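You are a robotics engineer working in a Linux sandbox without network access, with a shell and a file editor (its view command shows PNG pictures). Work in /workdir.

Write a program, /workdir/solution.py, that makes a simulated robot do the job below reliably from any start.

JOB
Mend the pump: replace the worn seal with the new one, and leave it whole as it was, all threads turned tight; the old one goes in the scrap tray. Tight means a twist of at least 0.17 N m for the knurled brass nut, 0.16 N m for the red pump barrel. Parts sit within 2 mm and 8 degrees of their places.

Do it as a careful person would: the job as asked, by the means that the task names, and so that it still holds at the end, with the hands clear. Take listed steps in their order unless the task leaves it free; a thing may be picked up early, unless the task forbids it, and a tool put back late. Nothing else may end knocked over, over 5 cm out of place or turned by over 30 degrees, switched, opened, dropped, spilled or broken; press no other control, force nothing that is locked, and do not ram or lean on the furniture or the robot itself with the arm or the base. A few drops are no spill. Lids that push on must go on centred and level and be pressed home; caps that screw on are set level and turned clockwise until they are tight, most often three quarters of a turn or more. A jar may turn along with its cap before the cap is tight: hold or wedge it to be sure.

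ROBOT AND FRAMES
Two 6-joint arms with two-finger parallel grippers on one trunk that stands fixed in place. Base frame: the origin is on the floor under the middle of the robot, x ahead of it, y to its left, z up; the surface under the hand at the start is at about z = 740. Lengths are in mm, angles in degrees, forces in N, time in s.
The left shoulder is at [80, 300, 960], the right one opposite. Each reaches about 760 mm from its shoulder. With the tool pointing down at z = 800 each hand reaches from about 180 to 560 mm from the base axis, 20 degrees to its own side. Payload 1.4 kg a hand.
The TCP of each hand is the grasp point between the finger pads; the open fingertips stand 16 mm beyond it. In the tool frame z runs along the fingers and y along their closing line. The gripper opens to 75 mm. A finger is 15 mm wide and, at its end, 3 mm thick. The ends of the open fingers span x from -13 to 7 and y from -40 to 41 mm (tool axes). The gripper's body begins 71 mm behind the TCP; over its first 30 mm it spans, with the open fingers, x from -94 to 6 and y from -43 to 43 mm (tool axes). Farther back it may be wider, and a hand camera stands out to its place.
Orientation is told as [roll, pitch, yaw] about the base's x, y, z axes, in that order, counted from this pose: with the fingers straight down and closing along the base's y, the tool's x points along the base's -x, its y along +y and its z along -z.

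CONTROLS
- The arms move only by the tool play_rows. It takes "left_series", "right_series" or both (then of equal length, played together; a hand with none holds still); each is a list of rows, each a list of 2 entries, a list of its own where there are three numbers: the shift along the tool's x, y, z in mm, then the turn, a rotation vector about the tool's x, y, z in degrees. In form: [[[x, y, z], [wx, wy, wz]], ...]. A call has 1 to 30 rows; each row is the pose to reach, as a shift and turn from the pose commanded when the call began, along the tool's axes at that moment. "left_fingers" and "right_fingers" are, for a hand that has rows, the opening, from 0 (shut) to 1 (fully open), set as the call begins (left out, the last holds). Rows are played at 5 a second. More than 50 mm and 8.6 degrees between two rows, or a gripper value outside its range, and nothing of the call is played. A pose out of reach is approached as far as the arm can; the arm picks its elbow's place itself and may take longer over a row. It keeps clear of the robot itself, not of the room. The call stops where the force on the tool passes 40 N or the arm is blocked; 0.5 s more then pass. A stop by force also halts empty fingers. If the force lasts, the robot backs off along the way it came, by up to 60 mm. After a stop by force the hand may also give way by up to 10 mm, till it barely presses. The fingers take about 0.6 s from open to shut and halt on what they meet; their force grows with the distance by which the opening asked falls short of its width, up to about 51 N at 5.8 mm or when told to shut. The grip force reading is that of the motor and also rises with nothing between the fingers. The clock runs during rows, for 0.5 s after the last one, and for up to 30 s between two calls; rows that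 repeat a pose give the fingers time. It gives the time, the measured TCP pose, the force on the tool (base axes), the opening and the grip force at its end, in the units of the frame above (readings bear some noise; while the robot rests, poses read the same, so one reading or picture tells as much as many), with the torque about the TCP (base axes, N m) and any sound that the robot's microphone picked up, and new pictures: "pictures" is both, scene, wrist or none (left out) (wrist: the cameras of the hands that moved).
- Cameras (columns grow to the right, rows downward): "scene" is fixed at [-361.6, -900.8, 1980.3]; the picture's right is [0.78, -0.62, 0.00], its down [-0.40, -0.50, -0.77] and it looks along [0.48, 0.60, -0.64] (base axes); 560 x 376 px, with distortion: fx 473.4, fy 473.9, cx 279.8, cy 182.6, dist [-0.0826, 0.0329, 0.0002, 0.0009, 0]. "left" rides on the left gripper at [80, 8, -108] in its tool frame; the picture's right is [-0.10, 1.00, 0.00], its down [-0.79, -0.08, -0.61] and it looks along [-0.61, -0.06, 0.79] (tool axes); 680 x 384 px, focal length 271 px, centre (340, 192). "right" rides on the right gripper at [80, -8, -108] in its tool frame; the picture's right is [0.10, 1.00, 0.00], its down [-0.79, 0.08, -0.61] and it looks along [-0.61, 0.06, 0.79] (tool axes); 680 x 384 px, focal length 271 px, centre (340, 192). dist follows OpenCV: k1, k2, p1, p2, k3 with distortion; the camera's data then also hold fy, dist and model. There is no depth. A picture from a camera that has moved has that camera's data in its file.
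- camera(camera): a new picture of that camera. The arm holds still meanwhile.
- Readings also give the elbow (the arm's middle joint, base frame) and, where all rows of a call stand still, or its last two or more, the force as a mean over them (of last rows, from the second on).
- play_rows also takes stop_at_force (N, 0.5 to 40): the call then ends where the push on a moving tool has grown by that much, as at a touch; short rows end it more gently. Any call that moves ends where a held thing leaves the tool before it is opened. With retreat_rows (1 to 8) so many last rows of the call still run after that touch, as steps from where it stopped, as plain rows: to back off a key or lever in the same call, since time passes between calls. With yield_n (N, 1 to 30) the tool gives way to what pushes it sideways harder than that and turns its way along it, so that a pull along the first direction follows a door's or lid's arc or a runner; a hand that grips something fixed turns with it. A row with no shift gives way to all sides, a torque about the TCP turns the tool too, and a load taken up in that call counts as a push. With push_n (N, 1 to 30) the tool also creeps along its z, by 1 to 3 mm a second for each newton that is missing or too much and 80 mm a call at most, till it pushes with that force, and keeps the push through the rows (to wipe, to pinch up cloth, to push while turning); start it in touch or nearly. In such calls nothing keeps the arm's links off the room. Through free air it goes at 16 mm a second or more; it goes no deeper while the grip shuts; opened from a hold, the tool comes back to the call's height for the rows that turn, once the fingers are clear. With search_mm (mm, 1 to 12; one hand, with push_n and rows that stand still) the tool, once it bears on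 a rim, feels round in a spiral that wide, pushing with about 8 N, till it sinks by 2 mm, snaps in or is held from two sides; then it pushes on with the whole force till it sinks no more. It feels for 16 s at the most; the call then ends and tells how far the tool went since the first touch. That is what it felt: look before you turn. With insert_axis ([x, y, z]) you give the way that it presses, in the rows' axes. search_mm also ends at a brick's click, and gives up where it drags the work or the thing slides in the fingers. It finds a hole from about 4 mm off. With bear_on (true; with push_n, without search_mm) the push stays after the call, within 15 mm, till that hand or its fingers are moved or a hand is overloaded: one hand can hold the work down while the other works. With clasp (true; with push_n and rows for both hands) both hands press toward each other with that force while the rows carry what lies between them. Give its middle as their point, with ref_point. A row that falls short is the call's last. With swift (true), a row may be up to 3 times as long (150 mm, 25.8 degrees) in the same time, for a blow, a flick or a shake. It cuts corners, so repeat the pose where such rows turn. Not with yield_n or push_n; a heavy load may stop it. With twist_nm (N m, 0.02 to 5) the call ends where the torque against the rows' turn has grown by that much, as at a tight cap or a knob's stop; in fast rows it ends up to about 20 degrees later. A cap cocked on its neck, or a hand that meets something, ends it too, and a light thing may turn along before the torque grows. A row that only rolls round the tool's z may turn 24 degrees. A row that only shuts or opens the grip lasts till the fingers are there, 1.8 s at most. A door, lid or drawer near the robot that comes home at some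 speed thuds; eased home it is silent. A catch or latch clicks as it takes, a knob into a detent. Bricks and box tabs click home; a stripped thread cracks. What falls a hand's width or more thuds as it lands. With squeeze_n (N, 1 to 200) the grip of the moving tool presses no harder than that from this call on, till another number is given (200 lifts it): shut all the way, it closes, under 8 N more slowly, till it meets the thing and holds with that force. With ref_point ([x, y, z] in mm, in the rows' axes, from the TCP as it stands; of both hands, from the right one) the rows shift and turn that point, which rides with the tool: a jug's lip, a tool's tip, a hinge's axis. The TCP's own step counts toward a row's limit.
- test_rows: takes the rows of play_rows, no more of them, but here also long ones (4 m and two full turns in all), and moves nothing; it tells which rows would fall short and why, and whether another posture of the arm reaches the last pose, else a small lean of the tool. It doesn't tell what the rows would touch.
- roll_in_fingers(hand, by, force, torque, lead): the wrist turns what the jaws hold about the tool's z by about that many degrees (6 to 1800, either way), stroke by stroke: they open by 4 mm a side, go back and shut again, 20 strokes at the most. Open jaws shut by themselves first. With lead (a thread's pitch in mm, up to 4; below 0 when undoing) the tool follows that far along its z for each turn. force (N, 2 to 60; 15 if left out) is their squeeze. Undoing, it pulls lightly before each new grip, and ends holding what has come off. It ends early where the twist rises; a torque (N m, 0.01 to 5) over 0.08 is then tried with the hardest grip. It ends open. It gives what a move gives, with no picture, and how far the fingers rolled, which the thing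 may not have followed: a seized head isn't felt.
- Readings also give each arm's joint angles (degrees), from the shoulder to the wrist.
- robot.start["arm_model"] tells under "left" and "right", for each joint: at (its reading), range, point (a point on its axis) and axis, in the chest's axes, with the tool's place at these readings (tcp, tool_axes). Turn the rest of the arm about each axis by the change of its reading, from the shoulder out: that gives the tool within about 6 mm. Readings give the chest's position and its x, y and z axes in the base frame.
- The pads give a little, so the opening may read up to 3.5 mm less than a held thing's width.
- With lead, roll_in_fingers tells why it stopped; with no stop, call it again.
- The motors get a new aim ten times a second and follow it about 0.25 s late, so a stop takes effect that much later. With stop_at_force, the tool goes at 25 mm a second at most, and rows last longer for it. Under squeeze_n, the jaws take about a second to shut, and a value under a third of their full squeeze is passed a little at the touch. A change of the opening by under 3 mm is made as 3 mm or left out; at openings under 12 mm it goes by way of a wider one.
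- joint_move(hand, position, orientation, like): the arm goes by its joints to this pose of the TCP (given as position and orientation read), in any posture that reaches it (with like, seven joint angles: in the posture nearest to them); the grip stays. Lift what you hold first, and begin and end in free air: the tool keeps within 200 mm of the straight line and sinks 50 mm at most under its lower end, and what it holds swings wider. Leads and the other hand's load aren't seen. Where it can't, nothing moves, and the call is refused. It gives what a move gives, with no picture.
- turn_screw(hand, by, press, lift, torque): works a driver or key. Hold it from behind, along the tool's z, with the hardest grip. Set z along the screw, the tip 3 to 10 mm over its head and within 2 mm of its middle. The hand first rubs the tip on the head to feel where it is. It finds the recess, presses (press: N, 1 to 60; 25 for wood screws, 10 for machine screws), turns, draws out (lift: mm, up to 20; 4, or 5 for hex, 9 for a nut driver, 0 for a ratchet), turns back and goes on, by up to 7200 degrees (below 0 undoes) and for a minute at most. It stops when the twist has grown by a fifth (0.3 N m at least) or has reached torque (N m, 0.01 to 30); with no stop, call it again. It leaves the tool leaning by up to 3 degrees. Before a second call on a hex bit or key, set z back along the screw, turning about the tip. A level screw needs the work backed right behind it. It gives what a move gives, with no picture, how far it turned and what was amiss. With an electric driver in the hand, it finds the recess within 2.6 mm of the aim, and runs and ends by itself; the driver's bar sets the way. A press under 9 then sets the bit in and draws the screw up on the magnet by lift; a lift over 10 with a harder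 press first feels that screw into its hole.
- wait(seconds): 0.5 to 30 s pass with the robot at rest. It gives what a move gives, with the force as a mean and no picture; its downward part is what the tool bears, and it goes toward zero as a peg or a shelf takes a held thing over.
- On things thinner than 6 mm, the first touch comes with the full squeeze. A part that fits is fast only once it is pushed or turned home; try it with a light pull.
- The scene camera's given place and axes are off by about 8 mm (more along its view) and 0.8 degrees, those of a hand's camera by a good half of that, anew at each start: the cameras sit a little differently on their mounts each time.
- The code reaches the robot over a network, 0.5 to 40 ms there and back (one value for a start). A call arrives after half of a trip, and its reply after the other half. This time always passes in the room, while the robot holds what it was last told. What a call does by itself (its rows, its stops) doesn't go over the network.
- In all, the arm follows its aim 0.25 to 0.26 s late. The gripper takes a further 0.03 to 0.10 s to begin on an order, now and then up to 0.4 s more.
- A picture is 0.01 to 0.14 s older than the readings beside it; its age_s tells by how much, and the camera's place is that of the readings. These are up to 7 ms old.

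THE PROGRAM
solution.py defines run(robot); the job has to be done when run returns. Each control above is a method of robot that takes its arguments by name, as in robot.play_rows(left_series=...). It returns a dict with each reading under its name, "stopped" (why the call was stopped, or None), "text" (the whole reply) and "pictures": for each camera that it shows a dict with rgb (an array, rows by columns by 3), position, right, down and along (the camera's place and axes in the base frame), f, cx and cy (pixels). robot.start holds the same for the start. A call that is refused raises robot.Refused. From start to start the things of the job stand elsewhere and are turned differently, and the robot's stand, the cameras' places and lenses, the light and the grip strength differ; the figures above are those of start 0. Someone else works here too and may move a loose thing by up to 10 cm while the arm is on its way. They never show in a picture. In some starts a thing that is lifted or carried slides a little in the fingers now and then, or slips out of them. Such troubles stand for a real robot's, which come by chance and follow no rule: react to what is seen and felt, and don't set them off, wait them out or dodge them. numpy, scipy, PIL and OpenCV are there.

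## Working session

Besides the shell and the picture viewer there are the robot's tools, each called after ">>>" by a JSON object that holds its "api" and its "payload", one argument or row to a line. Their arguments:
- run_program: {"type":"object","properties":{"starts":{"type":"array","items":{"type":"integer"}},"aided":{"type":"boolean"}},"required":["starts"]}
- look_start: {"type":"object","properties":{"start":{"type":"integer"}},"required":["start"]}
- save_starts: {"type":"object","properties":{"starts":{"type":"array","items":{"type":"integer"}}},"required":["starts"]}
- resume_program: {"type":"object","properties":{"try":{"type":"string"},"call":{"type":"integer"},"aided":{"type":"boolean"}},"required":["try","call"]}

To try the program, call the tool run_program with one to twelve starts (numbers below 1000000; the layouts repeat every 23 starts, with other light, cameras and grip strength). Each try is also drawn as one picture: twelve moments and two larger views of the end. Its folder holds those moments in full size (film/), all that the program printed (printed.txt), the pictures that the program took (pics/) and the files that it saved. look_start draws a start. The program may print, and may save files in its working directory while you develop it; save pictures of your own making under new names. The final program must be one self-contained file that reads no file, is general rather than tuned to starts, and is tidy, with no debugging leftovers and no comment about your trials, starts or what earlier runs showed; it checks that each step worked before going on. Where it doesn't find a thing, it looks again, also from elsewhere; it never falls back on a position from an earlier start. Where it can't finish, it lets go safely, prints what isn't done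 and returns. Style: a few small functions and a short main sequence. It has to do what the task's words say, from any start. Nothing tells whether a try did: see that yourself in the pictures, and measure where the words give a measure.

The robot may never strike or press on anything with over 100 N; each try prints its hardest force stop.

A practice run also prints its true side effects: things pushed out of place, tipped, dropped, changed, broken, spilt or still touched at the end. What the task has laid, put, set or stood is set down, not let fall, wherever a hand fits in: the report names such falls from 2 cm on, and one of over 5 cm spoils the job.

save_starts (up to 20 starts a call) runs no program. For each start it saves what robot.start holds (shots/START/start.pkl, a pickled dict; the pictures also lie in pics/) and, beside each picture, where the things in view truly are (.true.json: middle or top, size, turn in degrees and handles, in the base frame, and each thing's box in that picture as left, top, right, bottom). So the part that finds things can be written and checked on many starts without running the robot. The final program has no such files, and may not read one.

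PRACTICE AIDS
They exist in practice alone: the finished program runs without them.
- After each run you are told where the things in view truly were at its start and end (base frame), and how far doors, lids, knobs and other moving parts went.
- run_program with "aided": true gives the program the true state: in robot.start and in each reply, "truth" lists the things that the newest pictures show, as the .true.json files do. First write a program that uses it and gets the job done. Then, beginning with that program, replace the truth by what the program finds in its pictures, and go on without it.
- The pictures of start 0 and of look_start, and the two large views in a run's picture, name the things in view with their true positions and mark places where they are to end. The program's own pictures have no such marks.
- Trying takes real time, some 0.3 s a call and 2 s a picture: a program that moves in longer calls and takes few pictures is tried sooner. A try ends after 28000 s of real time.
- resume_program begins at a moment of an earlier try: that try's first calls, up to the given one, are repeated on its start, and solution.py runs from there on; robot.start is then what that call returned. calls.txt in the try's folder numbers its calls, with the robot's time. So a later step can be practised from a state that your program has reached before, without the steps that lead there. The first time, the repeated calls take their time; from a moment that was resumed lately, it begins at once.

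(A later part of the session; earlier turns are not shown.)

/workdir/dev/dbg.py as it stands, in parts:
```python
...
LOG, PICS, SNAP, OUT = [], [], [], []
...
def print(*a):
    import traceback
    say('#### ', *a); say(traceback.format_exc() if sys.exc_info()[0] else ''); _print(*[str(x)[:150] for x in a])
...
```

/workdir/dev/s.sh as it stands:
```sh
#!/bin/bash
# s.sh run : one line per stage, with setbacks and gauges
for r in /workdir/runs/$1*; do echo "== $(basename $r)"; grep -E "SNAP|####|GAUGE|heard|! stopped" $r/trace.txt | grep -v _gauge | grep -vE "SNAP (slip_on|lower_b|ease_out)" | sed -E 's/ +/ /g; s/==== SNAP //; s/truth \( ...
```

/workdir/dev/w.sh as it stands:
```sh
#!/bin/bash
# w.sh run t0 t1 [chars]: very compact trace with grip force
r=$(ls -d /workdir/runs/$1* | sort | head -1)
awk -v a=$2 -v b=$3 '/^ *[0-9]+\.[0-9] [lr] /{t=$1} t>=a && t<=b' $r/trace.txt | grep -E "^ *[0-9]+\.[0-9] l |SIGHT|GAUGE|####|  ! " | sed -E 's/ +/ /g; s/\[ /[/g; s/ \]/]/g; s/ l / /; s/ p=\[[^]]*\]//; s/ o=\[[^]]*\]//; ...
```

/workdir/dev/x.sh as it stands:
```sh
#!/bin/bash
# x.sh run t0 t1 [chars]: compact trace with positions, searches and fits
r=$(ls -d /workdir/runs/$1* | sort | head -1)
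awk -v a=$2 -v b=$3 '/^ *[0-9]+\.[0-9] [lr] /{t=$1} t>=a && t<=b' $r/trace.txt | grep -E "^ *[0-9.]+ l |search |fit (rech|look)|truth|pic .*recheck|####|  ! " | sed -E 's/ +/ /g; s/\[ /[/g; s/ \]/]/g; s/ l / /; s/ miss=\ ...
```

>>> {"api": "run_program", "payload": {
  "starts": [10,12,13,20,21,23,25,28,30,32,42,45],
  "aided": true
}}

```text
start 10: the program ran to its end; ended at 1142 s after 689 calls; force stops 0; side effects: none; picture: runs/051_start10/film.png
truly, at the start (base frame, mm): new seal middle [495.0, -21.0, 745.0], turned -29.0 degrees; red pump barrel middle [477.0, 105.0, 854.0], turned -90.0 degrees; scrap top [315.0, -16.0, 744.0], turned 153.0 degrees; brush wheel middle [437.0, -290.0, 756.0], turned -75.0 degrees; brush wheel middle [517.0, -300.0, 756.0], turned -84.0 degrees; front orange clip middle [432.0, -433.0, 776.0], turned to 80.0 degrees (shut 0.0, open 80.0); paddle wheel middle [512.0, -235.0, 756.0], turned -100.0 degrees; black handle middle [470.0, -180.0, 751.0], turned -86.0 degrees; blue cleaner tub middle [461.0, -425.0, 764.0], turned -90.0 degrees; back orange clip middle [512.0, -433.0, 776.0], turned to 80.0 degrees (shut 0.0, open 80.0); yellow sponge middle [437.0, -550.0, 767.0], turned -76.0 degrees; scrap tray middle [315.0, -16.0, 751.0], turned 153.0 degrees; leaflet middle [726.0, -425.0, 873.0], turned -90.0 degrees; clear cleaner lid middle [517.0, -615.0, 758.0], turned -87.0 degrees; leaflet middle [755.0, 90.0, 873.0], turned -82.0 degrees
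truly, at the end (base frame, mm): red pump barrel middle [477.0, 105.0, 854.0], turned -23.0 degrees; worn seal middle [313.0, -25.0, 749.0], turned -137.0 degrees; scrap top [315.0, -16.0, 744.0], turned 153.0 degrees; front orange clip middle [432.0, -433.0, 776.0], turned to 80.0 degrees (shut 0.0, open 80.0); brush wheel middle [437.0, -290.0, 756.0], turned -75.0 degrees; blue cleaner tub middle [461.0, -425.0, 764.0], turned -90.0 degrees; back orange clip middle [512.0, -433.0, 776.0], turned to 80.0 degrees (shut 0.0, open 80.0); brush wheel middle [517.0, -300.0, 756.0], turned -84.0 degrees; yellow sponge middle [437.0, -550.0, 767.0], turned -76.0 degrees; paddle wheel middle [512.0, -235.0, 756.0], turned -100.0 degrees; black handle middle [470.0, -180.0, 751.0], turned -86.0 degrees; scrap tray middle [315.0, -16.0, 751.0], turned 153.0 degrees; clear cleaner lid middle [517.0, -615.0, 758.0], turned -87.0 degrees; leaflet middle [726.0, -425.0, 873.0], turned -90.0 degrees
truly, parts that move: front orange clip turns from 0 (shut) to 80 (open) degrees: 80 at the start, 80 to 80 on the way, 80 at the end; back orange clip turns from 0 (shut) to 80 (open) degrees: 80 at the start, 80 to 80 on the way, 80 at the end
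The pump is mended.
real 1885 cpu 49 pics 221 last screw_down barrel

start 12: the program ran to its end; ended at 1189 s after 692 calls; force stops 0; side effects: none; picture: runs/051_start12/film.png
truly, at the start (base frame, mm): new seal middle [343.0, 26.0, 745.0], turned 102.0 degrees; red pump barrel middle [477.0, 105.0, 854.0], turned -90.0 degrees; scrap top [451.0, -69.0, 744.0], turned -146.0 degrees; brush wheel middle [437.0, -290.0, 756.0], turned -75.0 degrees; front orange clip middle [432.0, -433.0, 776.0], turned to 80.0 degrees (shut 0.0, open 80.0); brush wheel middle [517.0, -300.0, 756.0], turned -84.0 degrees; paddle wheel middle [512.0, -235.0, 756.0], turned -100.0 degrees; blue cleaner tub middle [461.0, -425.0, 764.0], turned -90.0 degrees; black handle middle [470.0, -180.0, 751.0], turned -86.0 degrees; back orange clip middle [512.0, -433.0, 776.0], turned to 80.0 degrees (shut 0.0, open 80.0); scrap tray middle [451.0, -69.0, 751.0], turned -146.0 degrees; leaflet middle [667.0, 221.0, 873.0], turned -79.0 degrees; yellow sponge middle [437.0, -550.0, 767.0], turned -76.0 degrees; leaflet middle [726.0, -425.0, 873.0], turned -90.0 degrees; clear cleaner lid middle [517.0, -615.0, 758.0], turned -87.0 degrees
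truly, at the end (base frame, mm): red pump barrel middle [477.0, 105.0, 854.0], turned -21.0 degrees; worn seal middle [450.0, -74.0, 749.0], turned -129.0 degrees; scrap top [451.0, -69.0, 744.0], turned -146.0 degrees; front orange clip middle [432.0, -433.0, 776.0], turned to 80.0 degrees (shut 0.0, open 80.0); brush wheel middle [437.0, -290.0, 756.0], turned -75.0 degrees; blue cleaner tub middle [461.0, -425.0, 764.0], turned -90.0 degrees; back orange clip middle [512.0, -433.0, 776.0], turned to 80.0 degrees (shut 0.0, open 80.0); brush wheel middle [517.0, -300.0, 756.0], turned -84.0 degrees; yellow sponge middle [437.0, -550.0, 767.0], turned -76.0 degrees; paddle wheel middle [512.0, -235.0, 756.0], turned -100.0 degrees; black handle middle [470.0, -180.0, 751.0], turned -86.0 degrees; scrap tray middle [451.0, -69.0, 751.0], turned -146.0 degrees; clear cleaner lid middle [517.0, -615.0, 758.0], turned -87.0 degrees; leaflet middle [667.0, 221.0, 873.0], turned -79.0 degrees; leaflet middle [726.0, -425.0, 873.0], turned -90.0 degrees
truly, parts that move: front orange clip turns from 0 (shut) to 80 (open) degrees: 80 at the start, 80 to 80 on the way, 80 at the end; back orange clip turns from 0 (shut) to 80 (open) degrees: 80 at the start, 80 to 80 on the way, 80 at the end
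The pump is mended.
real 1862 cpu 48 pics 215 last screw_down barrel

start 13: the program ran to its end; ended at 1105 s after 650 calls; force stops 0; side effects: none; picture: runs/051_start13/film.png
truly, at the start (base frame, mm): new seal middle [490.0, -38.0, 745.0], turned 125.0 degrees; red pump barrel middle [477.0, 105.0, 854.0], turned -90.0 degrees; scrap top [388.0, -1.0, 744.0], turned 57.0 degrees; brush wheel middle [437.0, -290.0, 756.0], turned -75.0 degrees; front orange clip middle [432.0, -433.0, 776.0], turned to 80.0 degrees (shut 0.0, open 80.0); brush wheel middle [517.0, -300.0, 756.0], turned -84.0 degrees; paddle wheel middle [512.0, -235.0, 756.0], turned -100.0 degrees; blue cleaner tub middle [461.0, -425.0, 764.0], turned -90.0 degrees; black handle middle [470.0, -180.0, 751.0], turned -86.0 degrees; back orange clip middle [512.0, -433.0, 776.0], turned to 80.0 degrees (shut 0.0, open 80.0); leaflet middle [657.0, 212.0, 873.0], turned -94.0 degrees; yellow sponge middle [437.0, -550.0, 767.0], turned -76.0 degrees; scrap tray middle [388.0, -1.0, 751.0], turned 57.0 degrees; leaflet middle [726.0, -425.0, 873.0], turned -90.0 degrees; clear cleaner lid middle [517.0, -615.0, 758.0], turned -87.0 degrees
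truly, at the end (base frame, mm): red pump barrel middle [477.0, 105.0, 854.0], turned -21.0 degrees; worn seal middle [384.0, -1.0, 749.0], turned -129.0 degrees; scrap top [388.0, -1.0, 744.0], turned 57.0 degrees; front orange clip middle [432.0, -433.0, 776.0], turned to 80.0 degrees (shut 0.0, open 80.0); brush wheel middle [437.0, -290.0, 756.0], turned -75.0 degrees; blue cleaner tub middle [461.0, -425.0, 764.0], turned -90.0 degrees; back orange clip middle [512.0, -433.0, 776.0], turned to 80.0 degrees (shut 0.0, open 80.0); brush wheel middle [517.0, -300.0, 756.0], turned -84.0 degrees; paddle wheel middle [512.0, -235.0, 756.0], turned -100.0 degrees; black handle middle [470.0, -180.0, 751.0], turned -86.0 degrees; yellow sponge middle [437.0, -550.0, 767.0], turned -76.0 degrees; scrap tray middle [388.0, -1.0, 751.0], turned 57.0 degrees; leaflet middle [657.0, 212.0, 873.0], turned -94.0 degrees; clear cleaner lid middle [517.0, -615.0, 758.0], turned -87.0 degrees; leaflet middle [726.0, -425.0, 873.0], turned -90.0 degrees
truly, parts that move: front orange clip turns from 0 (shut) to 80 (open) degrees: 80 at the start, 80 to 80 on the way, 80 at the end; back orange clip turns from 0 (shut) to 80 (open) degrees: 80 at the start, 80 to 80 on the way, 80 at the end
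The pump is mended.
real 1860 cpu 46 pics 198 last screw_down barrel

start 20: the program ran to its end; ended at 1160 s after 670 calls; force stops 0; side effects: none; picture: runs/051_start20/film.png
truly, at the start (base frame, mm): new seal middle [503.0, 27.0, 745.0], turned -63.0 degrees; red pump barrel middle [477.0, 155.0, 854.0], turned -90.0 degrees; scrap top [419.0, -8.0, 744.0], turned -177.0 degrees; front orange clip middle [432.0, -383.0, 776.0], turned to 80.0 degrees (shut 0.0, open 80.0); brush wheel middle [437.0, -240.0, 756.0], turned -75.0 degrees; blue cleaner tub middle [461.0, -375.0, 764.0], turned -90.0 degrees; back orange clip middle [512.0, -383.0, 776.0], turned to 80.0 degrees (shut 0.0, open 80.0); brush wheel middle [517.0, -250.0, 756.0], turned -84.0 degrees; paddle wheel middle [512.0, -185.0, 756.0], turned -100.0 degrees; black handle middle [470.0, -130.0, 751.0], turned -86.0 degrees; yellow sponge middle [437.0, -500.0, 767.0], turned -76.0 degrees; clear cleaner lid middle [517.0, -565.0, 758.0], turned -87.0 degrees; leaflet middle [711.0, 269.0, 873.0], turned -88.0 degrees; scrap tray middle [419.0, -8.0, 751.0], turned -177.0 degrees; leaflet middle [726.0, -375.0, 873.0], turned -90.0 degrees
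truly, at the end (base frame, mm): red pump barrel middle [477.0, 155.0, 854.0], turned -21.0 degrees; worn seal middle [423.0, -12.0, 749.0], turned -126.0 degrees; scrap top [419.0, -8.0, 744.0], turned -177.0 degrees; front orange clip middle [432.0, -383.0, 776.0], turned to 80.0 degrees (shut 0.0, open 80.0); blue cleaner tub middle [461.0, -375.0, 764.0], turned -90.0 degrees; brush wheel middle [437.0, -240.0, 756.0], turned -75.0 degrees; back orange clip middle [512.0, -383.0, 776.0], turned to 80.0 degrees (shut 0.0, open 80.0); yellow sponge middle [437.0, -500.0, 767.0], turned -76.0 degrees; brush wheel middle [517.0, -250.0, 756.0], turned -84.0 degrees; paddle wheel middle [512.0, -185.0, 756.0], turned -100.0 degrees; black handle middle [470.0, -130.0, 751.0], turned -86.0 degrees; clear cleaner lid middle [517.0, -565.0, 758.0], turned -87.0 degrees; sixteen tooth sprocket middle [351.0, -694.0, 777.0], turned -119.0 degrees; scrap tray middle [419.0, -8.0, 751.0], turned -177.0 degrees; thirteen tooth sprocket middle [445.0, -702.0, 777.0], turned -112.0 degrees; leaflet middle [726.0, -375.0, 873.0], turned -90.0 degrees
truly, parts that move: front orange clip turns from 0 (shut) to 80 (open) degrees: 80 at the start, 80 to 80 on the way, 80 at the end; back orange clip turns from 0 (shut) to 80 (open) degrees: 80 at the start, 80 to 80 on the way, 80 at the end
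The pump is mended.
real 1932 cpu 46 pics 207 last screw_down barrel

start 21: the program ran to its end; ended at 1158 s after 682 calls; force stops 0; side effects: none; picture: runs/051_start21/film.png
truly, at the start (base frame, mm): new seal middle [355.0, -10.0, 745.0], turned 142.0 degrees; red pump barrel middle [477.0, 105.0, 854.0], turned -90.0 degrees; scrap top [467.0, -73.0, 744.0], turned 40.0 degrees; brush wheel middle [437.0, -290.0, 756.0], turned -75.0 degrees; brush wheel middle [517.0, -300.0, 756.0], turned -84.0 degrees; front orange clip middle [432.0, -433.0, 776.0], turned to 80.0 degrees (shut 0.0, open 80.0); paddle wheel middle [512.0, -235.0, 756.0], turned -100.0 degrees; black handle middle [470.0, -180.0, 751.0], turned -86.0 degrees; blue cleaner tub middle [461.0, -425.0, 764.0], turned -90.0 degrees; back orange clip middle [512.0, -433.0, 776.0], turned to 80.0 degrees (shut 0.0, open 80.0); scrap tray middle [467.0, -73.0, 751.0], turned 40.0 degrees; yellow sponge middle [437.0, -550.0, 767.0], turned -76.0 degrees; leaflet middle [726.0, -425.0, 873.0], turned -90.0 degrees; clear cleaner lid middle [517.0, -615.0, 758.0], turned -87.0 degrees; leaflet middle [752.0, 103.0, 873.0], turned -111.0 degrees
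truly, at the end (base frame, mm): red pump barrel middle [477.0, 105.0, 854.0], turned -22.0 degrees; worn seal middle [472.0, -87.0, 749.0], turned -129.0 degrees; scrap top [467.0, -74.0, 744.0], turned 40.0 degrees; front orange clip middle [432.0, -433.0, 776.0], turned to 80.0 degrees (shut 0.0, open 80.0); brush wheel middle [437.0, -290.0, 756.0], turned -75.0 degrees; blue cleaner tub middle [461.0, -425.0, 764.0], turned -90.0 degrees; back orange clip middle [512.0, -433.0, 776.0], turned to 80.0 degrees (shut 0.0, open 80.0); brush wheel middle [517.0, -300.0, 756.0], turned -84.0 degrees; paddle wheel middle [512.0, -235.0, 756.0], turned -100.0 degrees; black handle middle [470.0, -180.0, 751.0], turned -86.0 degrees; yellow sponge middle [437.0, -550.0, 767.0], turned -76.0 degrees; scrap tray middle [467.0, -74.0, 751.0], turned 40.0 degrees; clear cleaner lid middle [517.0, -615.0, 758.0], turned -87.0 degrees; leaflet middle [726.0, -425.0, 873.0], turned -90.0 degrees
truly, parts that move: front orange clip turns from 0 (shut) to 80 (open) degrees: 80 at the start, 80 to 80 on the way, 80 at the end; back orange clip turns from 0 (shut) to 80 (open) degrees: 80 at the start, 80 to 80 on the way, 80 at the end
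The pump is mended.
real 1972 cpu 49 pics 213 last screw_down barrel

start 23: the program ran to its end; ended at 535 s after 300 calls; force stops 0; side effects: none; picture: runs/051_start23/film.png
truly, at the start (base frame, mm): new seal middle [575.0, 188.0, 745.0], turned -85.0 degrees; red pump barrel middle [477.0, 205.0, 854.0], turned -90.0 degrees; scrap top [501.0, 58.0, 744.0], turned -42.0 degrees; front orange clip middle [432.0, -333.0, 776.0], turned to 80.0 degrees (shut 0.0, open 80.0); blue cleaner tub middle [461.0, -325.0, 764.0], turned -90.0 degrees; back orange clip middle [512.0, -333.0, 776.0], turned to 80.0 degrees (shut 0.0, open 80.0); brush wheel middle [437.0, -190.0, 756.0], turned -75.0 degrees; yellow sponge middle [437.0, -450.0, 767.0], turned -76.0 degrees; brush wheel middle [517.0, -200.0, 756.0], turned -84.0 degrees; paddle wheel middle [512.0, -135.0, 756.0], turned -100.0 degrees; black handle middle [470.0, -80.0, 751.0], turned -86.0 degrees; clear cleaner lid middle [517.0, -515.0, 758.0], turned -87.0 degrees; scrap tray middle [501.0, 58.0, 751.0], turned -42.0 degrees; leaflet middle [726.0, -325.0, 873.0], turned -90.0 degrees; leaflet middle [747.0, 125.0, 873.0], turned -91.0 degrees
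truly, at the end (base frame, mm): new seal middle [491.0, 560.0, 745.0], turned 128.0 degrees; white spreader middle [320.0, 139.0, 748.0], turned -134.0 degrees; knurled brass nut middle [298.0, 207.0, 744.0], turned -120.0 degrees; red pump barrel middle [348.0, 369.0, 804.0], turned -30.0 degrees; worn seal middle [502.0, 52.0, 749.0], turned -114.0 degrees; scrap top [501.0, 58.0, 744.0], turned -42.0 degrees; front orange clip middle [432.0, -333.0, 776.0], turned to 80.0 degrees (shut 0.0, open 80.0); yellow sponge middle [437.0, -450.0, 767.0], turned -76.0 degrees; blue cleaner tub middle [461.0, -325.0, 764.0], turned -90.0 degrees; back orange clip middle [512.0, -333.0, 776.0], turned to 80.0 degrees (shut 0.0, open 80.0); brush wheel middle [437.0, -190.0, 756.0], turned -75.0 degrees; brush wheel middle [517.0, -200.0, 756.0], turned -84.0 degrees; clear cleaner lid middle [517.0, -515.0, 758.0], turned -87.0 degrees; sixteen tooth sprocket middle [351.0, -644.0, 777.0], turned -119.0 degrees; paddle wheel middle [512.0, -135.0, 756.0], turned -100.0 degrees; black handle middle [470.0, -80.0, 751.0], turned -86.0 degrees
truly, parts that move: front orange clip turns from 0 (shut) to 80 (open) degrees: 80 at the start, 80 to 80 on the way, 80 at the end; back orange clip turns from 0 (shut) to 80 (open) degrees: 80 at the start, 80 to 80 on the way, 80 at the end
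Setback: the new seal slipped from the fingers
Stopped: the new seal is not found. Not done: put on the new seal, put on the spreader, put on the nut, put on the barrel
real 840 cpu 28 pics 76 last put_on new seal

start 25: the program ran to its end; ended at 1198 s after 692 calls; force stops 0; side effects: none; picture: runs/051_start25/film.png
truly, at the start (base frame, mm): new seal middle [446.0, 162.0, 745.0], turned -142.0 degrees; red pump barrel middle [477.0, 55.0, 854.0], turned -90.0 degrees; scrap top [432.0, -113.0, 744.0], turned 85.0 degrees; brush wheel middle [437.0, -340.0, 756.0], turned -75.0 degrees; black handle middle [470.0, -230.0, 751.0], turned -86.0 degrees; paddle wheel middle [512.0, -285.0, 756.0], turned -100.0 degrees; brush wheel middle [517.0, -350.0, 756.0], turned -84.0 degrees; front orange clip middle [432.0, -483.0, 776.0], turned to 80.0 degrees (shut 0.0, open 80.0); blue cleaner tub middle [461.0, -475.0, 764.0], turned -90.0 degrees; scrap tray middle [432.0, -113.0, 751.0], turned 85.0 degrees; back orange clip middle [512.0, -483.0, 776.0], turned to 80.0 degrees (shut 0.0, open 80.0); yellow sponge middle [437.0, -600.0, 767.0], turned -76.0 degrees; leaflet middle [726.0, -475.0, 873.0], turned -90.0 degrees; clear cleaner lid middle [517.0, -665.0, 758.0], turned -87.0 degrees; leaflet middle [730.0, 52.0, 873.0], turned -87.0 degrees
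truly, at the end (base frame, mm): red pump barrel middle [477.0, 55.0, 854.0], turned -22.0 degrees; worn seal middle [436.0, -119.0, 749.0], turned -133.0 degrees; scrap top [432.0, -113.0, 744.0], turned 85.0 degrees; brush wheel middle [437.0, -340.0, 756.0], turned -75.0 degrees; front orange clip middle [432.0, -483.0, 776.0], turned to 80.0 degrees (shut 0.0, open 80.0); blue cleaner tub middle [461.0, -475.0, 764.0], turned -90.0 degrees; brush wheel middle [517.0, -350.0, 756.0], turned -84.0 degrees; black handle middle [470.0, -230.0, 751.0], turned -86.0 degrees; paddle wheel middle [512.0, -285.0, 756.0], turned -100.0 degrees; back orange clip middle [512.0, -483.0, 776.0], turned to 80.0 degrees (shut 0.0, open 80.0); yellow sponge middle [437.0, -600.0, 767.0], turned -76.0 degrees; scrap tray middle [432.0, -113.0, 751.0], turned 85.0 degrees; clear cleaner lid middle [517.0, -665.0, 758.0], turned -87.0 degrees; leaflet middle [726.0, -475.0, 873.0], turned -90.0 degrees
truly, parts that move: front orange clip turns from 0 (shut) to 80 (open) degrees: 80 at the start, 80 to 80 on the way, 80 at the end; back orange clip turns from 0 (shut) to 80 (open) degrees: 80 at the start, 80 to 80 on the way, 80 at the end
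The pump is mended.
real 1924 cpu 49 pics 213 last screw_down barrel

start 28: the program ran to its end; ended at 1265 s after 756 calls; force stops 0; side effects: none; picture: runs/051_start28/film.png
truly, at the start (base frame, mm): new seal middle [371.0, 50.0, 745.0], turned -133.0 degrees; red pump barrel middle [477.0, 55.0, 854.0], turned -90.0 degrees; scrap top [423.0, -151.0, 744.0], turned 79.0 degrees; brush wheel middle [437.0, -340.0, 756.0], turned -75.0 degrees; black handle middle [470.0, -230.0, 751.0], turned -86.0 degrees; paddle wheel middle [512.0, -285.0, 756.0], turned -100.0 degrees; brush wheel middle [517.0, -350.0, 756.0], turned -84.0 degrees; scrap tray middle [423.0, -151.0, 751.0], turned 79.0 degrees; front orange clip middle [432.0, -483.0, 776.0], turned to 80.0 degrees (shut 0.0, open 80.0); blue cleaner tub middle [461.0, -475.0, 764.0], turned -90.0 degrees; back orange clip middle [512.0, -483.0, 776.0], turned to 80.0 degrees (shut 0.0, open 80.0); yellow sponge middle [437.0, -600.0, 767.0], turned -76.0 degrees; leaflet middle [726.0, -475.0, 873.0], turned -90.0 degrees; leaflet middle [659.0, 21.0, 873.0], turned -86.0 degrees; clear cleaner lid middle [517.0, -665.0, 758.0], turned -87.0 degrees
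truly, at the end (base frame, mm): red pump barrel middle [477.0, 55.0, 854.0], turned -20.0 degrees; worn seal middle [437.0, -160.0, 749.0], turned -133.0 degrees; scrap top [423.0, -151.0, 744.0], turned 79.0 degrees; brush wheel middle [437.0, -340.0, 756.0], turned -75.0 degrees; front orange clip middle [432.0, -483.0, 776.0], turned to 80.0 degrees (shut 0.0, open 80.0); black handle middle [470.0, -230.0, 751.0], turned -86.0 degrees; brush wheel middle [517.0, -350.0, 756.0], turned -84.0 degrees; blue cleaner tub middle [461.0, -475.0, 764.0], turned -90.0 degrees; paddle wheel middle [512.0, -285.0, 756.0], turned -100.0 degrees; back orange clip middle [512.0, -483.0, 776.0], turned to 80.0 degrees (shut 0.0, open 80.0); scrap tray middle [423.0, -151.0, 751.0], turned 79.0 degrees; yellow sponge middle [437.0, -600.0, 767.0], turned -76.0 degrees; clear cleaner lid middle [517.0, -665.0, 758.0], turned -87.0 degrees; leaflet middle [726.0, -475.0, 873.0], turned -90.0 degrees
truly, parts that move: front orange clip turns from 0 (shut) to 80 (open) degrees: 80 at the start, 80 to 80 on the way, 80 at the end; back orange clip turns from 0 (shut) to 80 (open) degrees: 80 at the start, 80 to 80 on the way, 80 at the end
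The pump is mended.
real 2102 cpu 48 pics 226 last screw_down barrel

start 30: the program ran to its end; ended at 1197 s after 727 calls; force stops 0; side effects: none; picture: runs/051_start30/film.png
truly, at the start (base frame, mm): new seal middle [539.0, -72.0, 745.0], turned -16.0 degrees; red pump barrel middle [477.0, 105.0, 854.0], turned -90.0 degrees; scrap top [402.0, -56.0, 744.0], turned -56.0 degrees; brush wheel middle [437.0, -290.0, 756.0], turned -75.0 degrees; brush wheel middle [517.0, -300.0, 756.0], turned -84.0 degrees; front orange clip middle [432.0, -433.0, 776.0], turned to 80.0 degrees (shut 0.0, open 80.0); paddle wheel middle [512.0, -235.0, 756.0], turned -100.0 degrees; black handle middle [470.0, -180.0, 751.0], turned -86.0 degrees; blue cleaner tub middle [461.0, -425.0, 764.0], turned -90.0 degrees; back orange clip middle [512.0, -433.0, 776.0], turned to 80.0 degrees (shut 0.0, open 80.0); yellow sponge middle [437.0, -550.0, 767.0], turned -76.0 degrees; scrap tray middle [402.0, -56.0, 751.0], turned -56.0 degrees; leaflet middle [677.0, 188.0, 873.0], turned -99.0 degrees; leaflet middle [726.0, -425.0, 873.0], turned -90.0 degrees; clear cleaner lid middle [517.0, -615.0, 758.0], turned -87.0 degrees
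truly, at the end (base frame, mm): red pump barrel middle [477.0, 105.0, 854.0], turned -22.0 degrees; worn seal middle [404.0, -58.0, 749.0], turned -131.0 degrees; scrap top [402.0, -56.0, 744.0], turned -56.0 degrees; front orange clip middle [432.0, -433.0, 776.0], turned to 80.0 degrees (shut 0.0, open 80.0); brush wheel middle [437.0, -290.0, 756.0], turned -75.0 degrees; blue cleaner tub middle [461.0, -425.0, 764.0], turned -90.0 degrees; back orange clip middle [512.0, -433.0, 776.0], turned to 80.0 degrees (shut 0.0, open 80.0); brush wheel middle [517.0, -300.0, 756.0], turned -84.0 degrees; yellow sponge middle [437.0, -550.0, 767.0], turned -76.0 degrees; paddle wheel middle [512.0, -235.0, 756.0], turned -100.0 degrees; black handle middle [470.0, -180.0, 751.0], turned -86.0 degrees; scrap tray middle [402.0, -56.0, 751.0], turned -56.0 degrees; clear cleaner lid middle [517.0, -615.0, 758.0], turned -87.0 degrees; leaflet middle [677.0, 188.0, 873.0], turned -99.0 degrees; leaflet middle [726.0, -425.0, 873.0], turned -90.0 degrees
truly, parts that move: front orange clip turns from 0 (shut) to 80 (open) degrees: 80 at the start, 80 to 80 on the way, 80 at the end; back orange clip turns from 0 (shut) to 80 (open) degrees: 80 at the start, 80 to 80 on the way, 80 at the end
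The pump is mended.
real 1999 cpu 51 pics 234 last screw_down barrel

start 32: the program ran to its end; ended at 935 s after 570 calls; force stops 0; side effects: none; picture: runs/051_start32/film.png
truly, at the start (base frame, mm): new seal middle [450.0, -93.0, 745.0], turned -74.0 degrees; red pump barrel middle [477.0, 105.0, 854.0], turned -90.0 degrees; scrap top [366.0, 78.0, 744.0], turned -177.0 degrees; brush wheel middle [437.0, -290.0, 756.0], turned -75.0 degrees; front orange clip middle [432.0, -433.0, 776.0], turned to 80.0 degrees (shut 0.0, open 80.0); brush wheel middle [517.0, -300.0, 756.0], turned -84.0 degrees; paddle wheel middle [512.0, -235.0, 756.0], turned -100.0 degrees; black handle middle [470.0, -180.0, 751.0], turned -86.0 degrees; blue cleaner tub middle [461.0, -425.0, 764.0], turned -90.0 degrees; back orange clip middle [512.0, -433.0, 776.0], turned to 80.0 degrees (shut 0.0, open 80.0); scrap tray middle [366.0, 78.0, 751.0], turned -177.0 degrees; yellow sponge middle [437.0, -550.0, 767.0], turned -76.0 degrees; leaflet middle [726.0, -425.0, 873.0], turned -90.0 degrees; clear cleaner lid middle [517.0, -615.0, 758.0], turned -87.0 degrees; leaflet middle [664.0, 54.0, 873.0], turned -83.0 degrees
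truly, at the end (base frame, mm): new seal middle [477.0, 105.0, 860.0], turned -36.0 degrees; knurled brass nut middle [477.0, 105.0, 878.0], turned -9.0 degrees; red pump barrel middle [390.0, 353.0, 804.0], turned -5.0 degrees; worn seal middle [365.0, 74.0, 749.0], turned -138.0 degrees; scrap top [366.0, 78.0, 744.0], turned -177.0 degrees; front orange clip middle [432.0, -433.0, 776.0], turned to 80.0 degrees (shut 0.0, open 80.0); brush wheel middle [437.0, -290.0, 756.0], turned -75.0 degrees; blue cleaner tub middle [461.0, -425.0, 764.0], turned -90.0 degrees; back orange clip middle [512.0, -433.0, 776.0], turned to 80.0 degrees (shut 0.0, open 80.0); brush wheel middle [517.0, -300.0, 756.0], turned -84.0 degrees; yellow sponge middle [437.0, -550.0, 767.0], turned -76.0 degrees; paddle wheel middle [512.0, -235.0, 756.0], turned -100.0 degrees; black handle middle [470.0, -180.0, 751.0], turned -86.0 degrees; scrap tray middle [366.0, 78.0, 751.0], turned -177.0 degrees; clear cleaner lid middle [517.0, -615.0, 758.0], turned -87.0 degrees; leaflet middle [726.0, -425.0, 873.0], turned -90.0 degrees
truly, parts that move: front orange clip turns from 0 (shut) to 80 (open) degrees: 80 at the start, 80 to 80 on the way, 80 at the end; back orange clip turns from 0 (shut) to 80 (open) degrees: 80 at the start, 80 to 80 on the way, 80 at the end
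Stopped: the barrel cannot be taken. Not done: put on the barrel
real 1544 cpu 35 pics 173 last put_on barrel

start 42: the program ran to its end; ended at 1266 s after 738 calls; force stops 1, the hardest at 40 N; side effects: none; picture: runs/051_start42/film.png
truly, at the start (base frame, mm): new seal middle [507.0, -90.0, 745.0], turned -175.0 degrees; red pump barrel middle [477.0, 105.0, 854.0], turned -90.0 degrees; scrap top [329.0, -32.0, 744.0], turned -36.0 degrees; brush wheel middle [437.0, -290.0, 756.0], turned -75.0 degrees; front orange clip middle [432.0, -433.0, 776.0], turned to 80.0 degrees (shut 0.0, open 80.0); brush wheel middle [517.0, -300.0, 756.0], turned -84.0 degrees; paddle wheel middle [512.0, -235.0, 756.0], turned -100.0 degrees; blue cleaner tub middle [461.0, -425.0, 764.0], turned -90.0 degrees; black handle middle [470.0, -180.0, 751.0], turned -86.0 degrees; back orange clip middle [512.0, -433.0, 776.0], turned to 80.0 degrees (shut 0.0, open 80.0); yellow sponge middle [437.0, -550.0, 767.0], turned -76.0 degrees; scrap tray middle [329.0, -32.0, 751.0], turned -36.0 degrees; leaflet middle [720.0, 204.0, 873.0], turned -77.0 degrees; leaflet middle [726.0, -425.0, 873.0], turned -90.0 degrees; clear cleaner lid middle [517.0, -615.0, 758.0], turned -87.0 degrees
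truly, at the end (base frame, mm): red pump barrel middle [477.0, 105.0, 854.0], turned 71.0 degrees; worn seal middle [327.0, -37.0, 749.0], turned -136.0 degrees; scrap top [329.0, -32.0, 744.0], turned -36.0 degrees; front orange clip middle [432.0, -433.0, 776.0], turned to 80.0 degrees (shut 0.0, open 80.0); brush wheel middle [437.0, -290.0, 756.0], turned -75.0 degrees; blue cleaner tub middle [461.0, -425.0, 764.0], turned -90.0 degrees; back orange clip middle [512.0, -433.0, 776.0], turned to 80.0 degrees (shut 0.0, open 80.0); brush wheel middle [517.0, -300.0, 756.0], turned -84.0 degrees; paddle wheel middle [512.0, -235.0, 756.0], turned -100.0 degrees; yellow sponge middle [437.0, -550.0, 767.0], turned -76.0 degrees; black handle middle [470.0, -180.0, 751.0], turned -86.0 degrees; scrap tray middle [329.0, -32.0, 751.0], turned -36.0 degrees; clear cleaner lid middle [517.0, -615.0, 758.0], turned -87.0 degrees; leaflet middle [726.0, -425.0, 873.0], turned -90.0 degrees; sixteen tooth sprocket middle [351.0, -744.0, 777.0], turned -119.0 degrees; twenty-one tooth sprocket middle [239.0, -746.0, 777.0], turned -107.0 degrees
truly, parts that move: front orange clip turns from 0 (shut) to 80 (open) degrees: 80 at the start, 80 to 80 on the way, 80 at the end; back orange clip turns from 0 (shut) to 80 (open) degrees: 80 at the start, 80 to 80 on the way, 80 at the end
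Setback: the barrel does not come off
Setback: the new seal slipped from the fingers
The pump is mended.
real 2070 cpu 53 pics 224 last screw_down barrel

start 45: the program ran to its end; ended at 1249 s after 746 calls; force stops 0; side effects: none; picture: runs/051_start45/film.png
truly, at the start (base frame, mm): new seal middle [435.0, 185.0, 745.0], turned -159.0 degrees; red pump barrel middle [527.0, 155.0, 854.0], turned -90.0 degrees; scrap top [406.0, 65.0, 744.0], turned -84.0 degrees; front orange clip middle [482.0, -383.0, 776.0], turned to 80.0 degrees (shut 0.0, open 80.0); brush wheel middle [487.0, -240.0, 756.0], turned -75.0 degrees; blue cleaner tub middle [511.0, -375.0, 764.0], turned -90.0 degrees; back orange clip middle [562.0, -383.0, 776.0], turned to 80.0 degrees (shut 0.0, open 80.0); brush wheel middle [567.0, -250.0, 756.0], turned -84.0 degrees; paddle wheel middle [562.0, -185.0, 756.0], turned -100.0 degrees; yellow sponge middle [487.0, -500.0, 767.0], turned -76.0 degrees; black handle middle [520.0, -130.0, 751.0], turned -86.0 degrees; scrap tray middle [406.0, 65.0, 751.0], turned -84.0 degrees; leaflet middle [731.0, 238.0, 873.0], turned -102.0 degrees; clear cleaner lid middle [567.0, -565.0, 758.0], turned -87.0 degrees; leaflet middle [776.0, -375.0, 873.0], turned -90.0 degrees
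truly, at the end (base frame, mm): red pump barrel middle [527.0, 155.0, 854.0], turned -27.0 degrees; worn seal middle [408.0, 58.0, 749.0], turned -120.0 degrees; scrap top [406.0, 65.0, 744.0], turned -84.0 degrees; front orange clip middle [482.0, -383.0, 776.0], turned to 80.0 degrees (shut 0.0, open 80.0); brush wheel middle [487.0, -240.0, 756.0], turned -75.0 degrees; blue cleaner tub middle [511.0, -375.0, 764.0], turned -90.0 degrees; yellow sponge middle [487.0, -500.0, 767.0], turned -76.0 degrees; back orange clip middle [562.0, -383.0, 776.0], turned to 80.0 degrees (shut 0.0, open 80.0); scrap tray middle [406.0, 65.0, 751.0], turned -84.0 degrees; brush wheel middle [567.0, -250.0, 756.0], turned -84.0 degrees; paddle wheel middle [562.0, -185.0, 756.0], turned -100.0 degrees; black handle middle [520.0, -130.0, 751.0], turned -86.0 degrees; clear cleaner lid middle [567.0, -565.0, 758.0], turned -87.0 degrees; sixteen tooth sprocket middle [401.0, -694.0, 777.0], turned -119.0 degrees; thirteen tooth sprocket middle [495.0, -702.0, 777.0], turned -112.0 degrees
truly, parts that move: front orange clip turns from 0 (shut) to 80 (open) degrees: 80 at the start, 80 to 80 on the way, 80 at the end; back orange clip turns from 0 (shut) to 80 (open) degrees: 80 at the start, 80 to 80 on the way, 80 at the end
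The pump is mended.
real 2007 cpu 55 pics 241 last screw_down barrel
```

```bash
cd /workdir/dev; ./s.sh 051_start42 1500; echo; t=$(grep "SNAP screw_down barrel" ../runs/051_start42/trace.txt | tail -1 | awk '{print $NF}'); awk -v a=$t '/^ *[0-9]+\.[0-9] [lr] /{t=$1} t>=a-14' ../runs/051_start42/trace.txt | grep -E "^ *[0-9.]+ l |  ! |truth" | grep -vE "shiver|release" | sed -E 's/ +/ /g; s/\[ /[/g; s/ \]/]/g; s/ l / /; s/ miss=\[[^]]*\]//; s/ o=\[\S+ \S+ (\S+)\]/ y\1/;s/ p=\[\S+ \S+ (\S+)\]/ z\1/; s/(<[a-z_]+)+//; s/F=\[[^,]*,[^,]*, ([^]]*)\]/F\1/; s/ g=.*//; s/pic.*truth//; s/; the comm.*//' | tr '\n' '|' | cut -c1-3000
```

```text
== 051_start42
off barrel 23| !  force on the tool passed its limit at 40 N (the readings|SB barrel does not come off|recover barrel 144|G 54.61 T858.0 t0|off barrel 160|off nut 209|off spreader 469|G 115.01 T860.0 t0|off worn seal 511|on new seal 538|land new seal 569| !  held thing left the tool|SB new seal slipped from the fingers|recover new seal 574|G -1.0 T745.0 t0|on new seal 590|land new seal 635|G 115.47 T860.0 t0|on spreader 672|land spreader 692|G 118.14 T866.0 t0|on nut 731|land nut 753|screw 789| !  tq|G 134.36 T878.0 t0|on barrel 1031|land barrel 1059|screw 1115| !  tq|G 50.25 T854.0 t0|#### The pump is mended.|

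1104.4 go z866.2 y-5. F2.3 Tz=-0.03 w=33.5|1105.2 go z866.3 y-4.9 F2.2 Tz=-0.01 w=33.5|  ([477.0, 105.0, 859.0], 71.0, 0)|1113.4 go z865.7 y-99.3 F2.0 Tz=0.15 w=33.3|1114.5 go z867.7 y-100.1 F-10.5 Tz=0.1 w=33.5|1115.6 go z866.3 y-100.2 F1.7 Tz=0.05 w=33.5|1121.2 go z869.4 y50.4 F-1.4 Tz=-0.05 w=57.5|1125.9 grip z866. y50.4 F0.0 Tz=0.04 w=33.5|1132.0 go z865.1 y-98.7 F0.2 Tz=0.08 w=33.5|1137.5 go z867.9 y50.4 F-1.3 Tz=-0.06 w=57.5|1141.8 grip z862.8 y49.9 F-1.1 Tz=-0.05 w=33.5|1148.4 go z862.1 y-99.2 F0.2 Tz=0.11 w=33.5|1153.9 go z868.3 y50.5 F-0.8 Tz=-0.11 w=56.4|1162.2 grip z864.1 y50.1 F1.7 Tz=-0.01 w=33.5|1168.2 go z863.1 y-99. F-0.5 Tz=0.11 w=33.5|1173.7 go z866. y50.3 F-1.1 Tz=-0.07 w=56.4|1181.6 grip z862.6 y49.8 F-0.6 Tz=-0.05 w=33.5|1187.8 go z861.8 y-99.4 F0.6 Tz=0.09 w=33.5|1193.3 go z867.3 y50.4 F0.4 Tz=-0.11 w=56.4|1198.1 grip z862.8 y50. F0.4 Tz=-0.03 w=33.5|1204.7 go z861.8 y-99.4 F0.6 Tz=0.07 w=33.5|1210.2 go z866.8 y50.4 F1.4 Tz=-0.08 w=56.4|1215.1 grip z862.9 y50.4 F0.3 Tz=0.03 w=33.5|1219.6 go z861.9 y-98.9 F-0.2 Tz=0.11 w=33.5|1225.3 go z864.7 y50.1 F-0.4 Tz=-0.06 w=56.4|1232.8 grip z859.7 y50.2 F0.0 Tz=0.03 w=33.5|1236.6 go z858.9 y-30.7 F-0.3 Tz=-0.15 w=33.5| ! stopped in row 12 (left hand): the torque grew by the amount asked|1237.5 go z859.8 y-31.7 F-4.7 Tz=0.32 w=33.5|1238.8 tighten z859.5 y-31.7 F-3.5 Tz=0.27 w=33.5|1239.7 go z859.4 y-33.3 F-4.2 Tz=0.41 w=33.5|1241.1 tighten z859.3 y-33.4 F-4.6 Tz=0.38 w=33.5|1241.8 go z859.1 y-35.7 F-4.1 Tz=0.36 w=33.5|1243.2 tighten z859.2 y-35.7 F-3.5 Tz=0.37 w=33.5|1243.9 go z859. y-36. F0.0 Tz=0.88 w=33.5|1245.2 tighten z859.1 y-36. F0.3 Tz=0.85 w=33.5|1246.0 relax z859.2 y-35.7 F1.4 Tz=0.0 w=33.5|1248.2 go z857.8 y-4.6 F-1.6 Tz=-0.08 w=56.7|1249.6 go z953.3 y-4.6 F-2.9 Tz=0.0 w=56.7|1251.3 go z957.3 y-4.6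 F1.7 Tz=-0.06 w=56.7| GAUGE barrel 50.25 truth ([477.0, 105.0, 854.0], 71.0, 0)|1262.9 go z957.7 y-5.1 F1.1 Tz=-0.06 w=56.7|1266.5 go z972.4 y-9.7 F2.3 Tz=0.05 w=74.6|
```

```bash
cd /workdir/dev; t=$(grep SNAP ../runs/051_start32/trace.txt | tail -1 | awk '{print $NF}'); ./x.sh 051_start32 $t 2000 900;  t=$(grep -m1 "SNAP put_on" ../runs/051_start23/trace.txt | awk '{print $NF}'); ./x.sh 051_start23 $t 2000 1300
```

```text
 873.1 go p=[472.3 100.7 914.4] F-3.2 w=48.8| 876.8 go p=[391.9 362.2 912.4] F1.4 w=52.8| pic 156| search barrel 0.4 [396. 370.] -40 truth ([390, 353, 804.0], -5, 0)| 877.6 go p=[391.4 362.4 916.] F-2.7 w=52.8| 880.4 go p=[299.1 288.2 973.4] F1.0 w=74.6| 881.2 go p=[299.1 288.2 973.4] F0.7 w=74.6| 883.7 go p=[326. 130.2 988.2] F-5.5 w=74.6| search barrel 0.7 [372. 346.] -70 truth ([390, 353, 804.0], -5, 0)| search scrap tray 1.0 [363.7 63.4] 0 truth ([366, 78, 751.0], -177, 0)| search scrap tray 1.0 [371. 59.] 0 truth ([366, 78, 751.0], -177, 0)| 884.8 go p=[326.9 129.3 989.1] F-2.8 w=74.6| 888.4 go p=[364.5 346. 910.3] F0.6 w=52.8| pic 159| search barrel 0.7 [392. 366.] -90 truth ([390, 353, 804.0], -5, 0)| fit 0.9 d [4.3 3.7 -0.0]| 889.3 go p=[366. 346.1 917.2] F-2.0 w=52.8| 891.0 go p=[390.1 368.9 911.6] F0.9 w=52.8| pic 160| search barrel 0.4 [396. 368.] -70 truth ([390, 353, 804.0],

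 461.5 go p=[495.8 48.9 819.7] F-3.0 w=41.4| pic 59| fit 0.8 d [2.8 -2.6 0.9]| 463.1 go p=[498.2 46.8 923.8] F0.7 w=41.4| 466.6 go p=[575.4 188.4 819.] F0.6 w=48.5| pic 60| search new seal 1.0 [576.8 180.8] -90 truth ([575, 188, 745.0], -85, 0)| fit 0.9 d [-1.6 3.7 5.0]| 467.9 go p=[574.3 188.6 787.3] F3.3 w=48.5| pic 61| fit 0.9 d [-0.9 -0.0 -0.9]| 471.1 shiver p=[570.4 187.6 774.2] F-0.8 w=48.5| pic 62| fit 1.0 d [-0.0 -1.4 0.5]| 472.7 go p=[574. 185.2 760.8] F2.4 w=48.5| 473.6 relax p=[575.1 185.7 762.] F0.8 w=48.5| 475.4 grip p=[575.1 185.7 762.] F-0.7 w=25.8 g=1.6| 476.1 grip p=[575.1 185.7 762.] F-0.2 w=25.8 g=2.7| 477.4 go p=[570.7 186.1 797.8] F-3.8 w=25.8 g=1.4 part=[573.6 183.4 40.9]| fit look 1.0 d [-1.9 -0.0 -2.7]| pic 63 pick hold [4.5 -0.0 19.2] [0. -19.8 0.] part [572.1 184.7 38.1] truth ([572, 191, 778.0], -87, 1)| 479.0 go p=[572.2 186.4 931.2] F-2.5 w=25.6 g=1.8 part=[574.2 184.9 171.6]| 481.6 go p=[475.6 200.3 921.4] F1.4 w=25.6 g=1.5 part=[477.9 200. 161.8]| fit look 0.8 d [-1.3 0.0 -4.3]| pic 64 fetch hold [7.2 -0.0 22.8] [0. -19.8 0.] part [476.4 200.1 157.4] truth ([478, 206, 897.0], -49, 1)| 482.9 clench p=[475.2 200.2 920.9] F-1.2 w=0.0 g=39.8 part=[476.1 200.1 157.]| ! heard: thud | stopped in row 2 (left hand): the held thing left the tool; the commande
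```

```bash
cd /workdir/dev; cat > t_slide.py <<'E'
import re,glob,sys
for f in sorted(glob.glob(f'/workdir/runs/{sys.argv[1]}*/trace.txt')):
    out=[]; last=None; d=None
    for l in open(f):
        m=re.match(r' *([\d.]+) l .* w=(\S+) g=(\S+)',l)
        if m: w,g=m[2],m[3]
        m=re.match(r' *fit look (\S+) d \[(.*?)\]',l)
        if m and (d is None or float(m[1])>d[0]): d=(float(m[1]),float(m[2].split()[2]))
        m=re.match(r' *pic \d+ (\w+).* hold ',l)
        if m and d and m[1] in('pick','fetch','set_down','withdraw'):
            out.append(f"{m[1][0]}{d[1]:.1f}"+(f"({w})" if float(g)<20 else ''))
        if 'pic' in l: d=None
        m=re.match(r'==== SNAP (take_off|put_on) (\w+)',l)
        if m: out.append('|'+m[2][:3])
    print(f.split('/')[3][9:],' '.join(out))
E
python t_slide.py 051; python t_slide.py 045 | sed -E 's/\|bar.*\|wor[^|]*//' | cut -c1-120; ./w.sh 051_start42 126 144; ./x.sh 051_start42 556 574
```

```text
10 |bar w0.9 s0.3 |nut w0.8 s-1.1 |spr w0.8 s-0.8 |wor w0.4 s0.4 |new p-1.6(25.5) f-0.6(25.5) |spr p0.2 f-0.2 |nut p-1.4 f-0.4 |bar p2.5 f-0.5
12 |bar w0.3 s2.0 |nut w0.5 s1.0 |spr w1.3 s-0.7 |wor w1.4 s0.1 |new p-2.7(25.8) f-0.8(25.8) |spr p1.0 f-0.5 |nut p-1.1 f-0.3 |bar p1.9 f-1.4
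13 |bar w0.5 s1.1 |nut w-0.5 s-0.6 |spr w-0.7 s0.4 |wor w2.0 s0.1 |new p-2.2(25.6) f-0.3(25.6) |spr p-1.8 f-0.0 |nut p-2.0 f-0.2 |bar p14.2 f-0.8
20 |bar w10.8 s3.0 |nut w1.7 s0.8 |spr w-1.4 s-1.7 |wor w-1.1 s-1.2 |new p-1.4(25.5) f-0.6(25.5) |spr p-1.1 f-0.7 |nut p-1.8 f-0.4 |bar p1.0 f12.7
21 |bar w-1.0 s-0.8 |nut w-0.6 s0.0 |spr w-1.3 s1.0 |wor w0.7 s0.1 |new p-2.0(25.5) f-0.6(25.5) |spr p-0.6 f-1.2 |nut p-1.2 f-0.1 |bar p2.0 f-2.1
23 |bar w0.9 s-0.0 |nut w0.1 s-0.1 |spr w-0.9 s-2.5 |wor w0.4 s0.2 |new p-2.8(25.8) f-4.3(25.6) |new
25 |bar w-1.0 s3.0 |nut w1.5 s0.4 |spr w-0.2 s0.2 |wor w-1.0 s-0.2 |new p-0.9(24.4) f-1.3(24.4) |spr p-0.2 f0.8 |nut p-0.5 f-0.5 |bar p-0.3 f-1.1
28 |bar w3.4 s-0.2 |nut w-0.0 s-0.1 |spr w-0.4 s1.4 |wor w-0.0 s-0.1 |new p-2.2(25.6) f-1.8(25.6) s0.7 p-1.9(25.3) f-1.3(25.3) |spr p1.1 f0.9 |nut p-2.0 f-0.4 |bar p-0.0 f0.5
30 |bar w-2.0 s0.6 |nut w0.7 s1.1 |spr w0.1 s-0.1 |wor w1.8 s-0.8 |new p-0.8(25.7) f-1.0(25.7) s0.0 p-1.4(25.4) f-0.0(25.4) |spr p-2.0 f-0.0 w-0.7 f-0.4 |nut p-0.8 f-0.3 |bar p1.2 f-3.2
32 |bar w-0.1 s-0.2 |nut w-0.5 s-0.5 |spr w-1.0 s0.2 |wor w-0.9 s-1.0 |new p-2.3(25.7) f-1.6(25.7) |spr p-2.4 f1.7 |nut p-1.4 f-0.3 |bar
42 |bar |bar w1.3 s0.2 |nut w2.4 s0.9 |spr w0.9 s-0.8 |wor w-0.3 s-0.4 |new p-1.2(25.5) f0.0(25.5) |new p-2.9(26.0) f-0.1(26.0) |spr p-1.4 f-0.9 |nut p-1.6 f-0.2 |bar p0.5 f13.9
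45 |bar w9.7 s0.1 |nut w0.3 s0.7 |spr w-0.2 s0.8 |wor w2.9 s0.2 |new p-2.1(23.9) f0.7(23.6) |spr p-1.3 f-0.2 w-0.9 f-1.4 |nut p-0.8 f-0.7 |bar p1.0 f-0.3 w0.6 f0.4
10 |new p-1.3(25.5) f-1.5(25.5) w-2.1(25.5) f-0.5(25.5) w-3.7(25.5) |new w0.9 f0.7 s1.9
12 |new p-2.2(25.5) f-0.9(25.5) w-3.6(25.5) f-1.6(25.5) |new p-3.4(25.5) f-1.4(25.5) w-3.1(25.5) f-1.4(25.5) w-2.5(25.5)
13 |new p-3.1(25.6) f-3.1(25.6) |spr
14 |new p-0.9(25.6) f-1.1(25.6) w-3.9(25.8) f-3.8(25.6) |new |new p-4.2(25.5) f-1.0(25.5) w-4.0(22.9) f-0.8(22.9) |new |
15 |new p-2.5(25.7) f-0.1(25.7) |spr p-0.7 f-0.2 |nut p-1.6 f-0.2 |bar p1.3 f0.1
17 |new p-0.8(25.4) f0.6(25.4) w-3.4(23.0) f-0.4(23.0) |spr p-1.3 f-0.2 |nut p-1.2 f-1.0 |bar p0.5 f0.5
18 |new p-1.4(25.3) f-0.5(25.3) w-3.0(25.3) f-3.4(25.3) |spr p2.8 f1.8 |nut p-1.4 f-0.2 |bar p0.8 f0.8
20 |new p-2.6(24.1) f-1.0(24.1) w-0.9(24.1) f-1.6(24.1) w-2.0(24.1) f-1.0(24.1) w-2.8(24.1) f-2.5(24.1) w-1.9(24.1) s-0.
21 |bar w0.7 s0.8 |nut w0.9 s0.7 |spr
8 |new p-1.6(25.4) f-1.6(25.4) |new p-0.4(22.7) f-0.3(22.6) |spr p-0.9 f-0.1 |nut p-0.6 f-0.1 |bar p1.5 f0.5
 126.2 go F3.3 w33.5 g59 z55.8| 127.1 release F1.4 w57.5 g0| 131.7 go F-1.1 w57.5 g0| 133.3 grip F1.5 w33.5 g59| 137.9 go F-0.4 w33.5 g58 z56.4| 139.1 go F-3.3 w33.5 g58 z64.9| 141.2 go F-3.4 w33.5 g59 z65.2|

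 556.6 go p=[503.8 -87. 762.1] F2.2 w=48.4| 557.5 relax p=[504. -86.8 762.6] F0.1 w=48.4| 559.2 grip p=[504.2 -86.7 762.7] F-1.3 w=25.5 g=1.4| 560.0 grip p=[504.2 -86.7 762.7] F0.0 w=25.5 g=1.2| 561.3 go p=[501.8 -84.2 796.7] F-4.1 w=25.5 g=1.2 part=[505.4 -87.4 39.8]| fit look 1.0 d [1.6 -0.1 -1.2]| pic 72 pick hold [2.5 -0.1 19.0] [0. -28.0 0.] part [506.5 -88.5 38.5] truth ([505, -86, 778.0], -176, 1)| 563.0 go p=[487.7 -70.2 918.4] F0.0 w=25.5 g=1.8 part=[492.6 -74.6 160.3]| 565.8 go p=[473.4 108.5 921.6] F0.2 w=25.5 g=1.5 part=[480. 107.9 163.5]| fit look 1.0 d [-0.0 0.0 0.0]| pic 73 fetch hold [2.5 -0.1 19.0] [0. -28.0 0.] part [479.9 107.8 163.4] truth ([476, 105, 906.0], -140, 1)| fit look 1.0 d [-1.7 0.1 -4.1]| pic 76 locate hold [6.0 0.0 21.9] [0. -28.0 0.] part [478.2 108.1 159.3] truth ([476, 105, 901.0], -141, 1)| SIGHT [-1.1 -0.4 157.5] tilt [0.2 0.8] hold [4.6 -0.2 24.8] truth ([476, 105, 900.0], -141, 1)| 570.6 go p=[471.1 108.9 925.] F-3.1 w=25.5 part=[478.2 108.2 160.7]|
```

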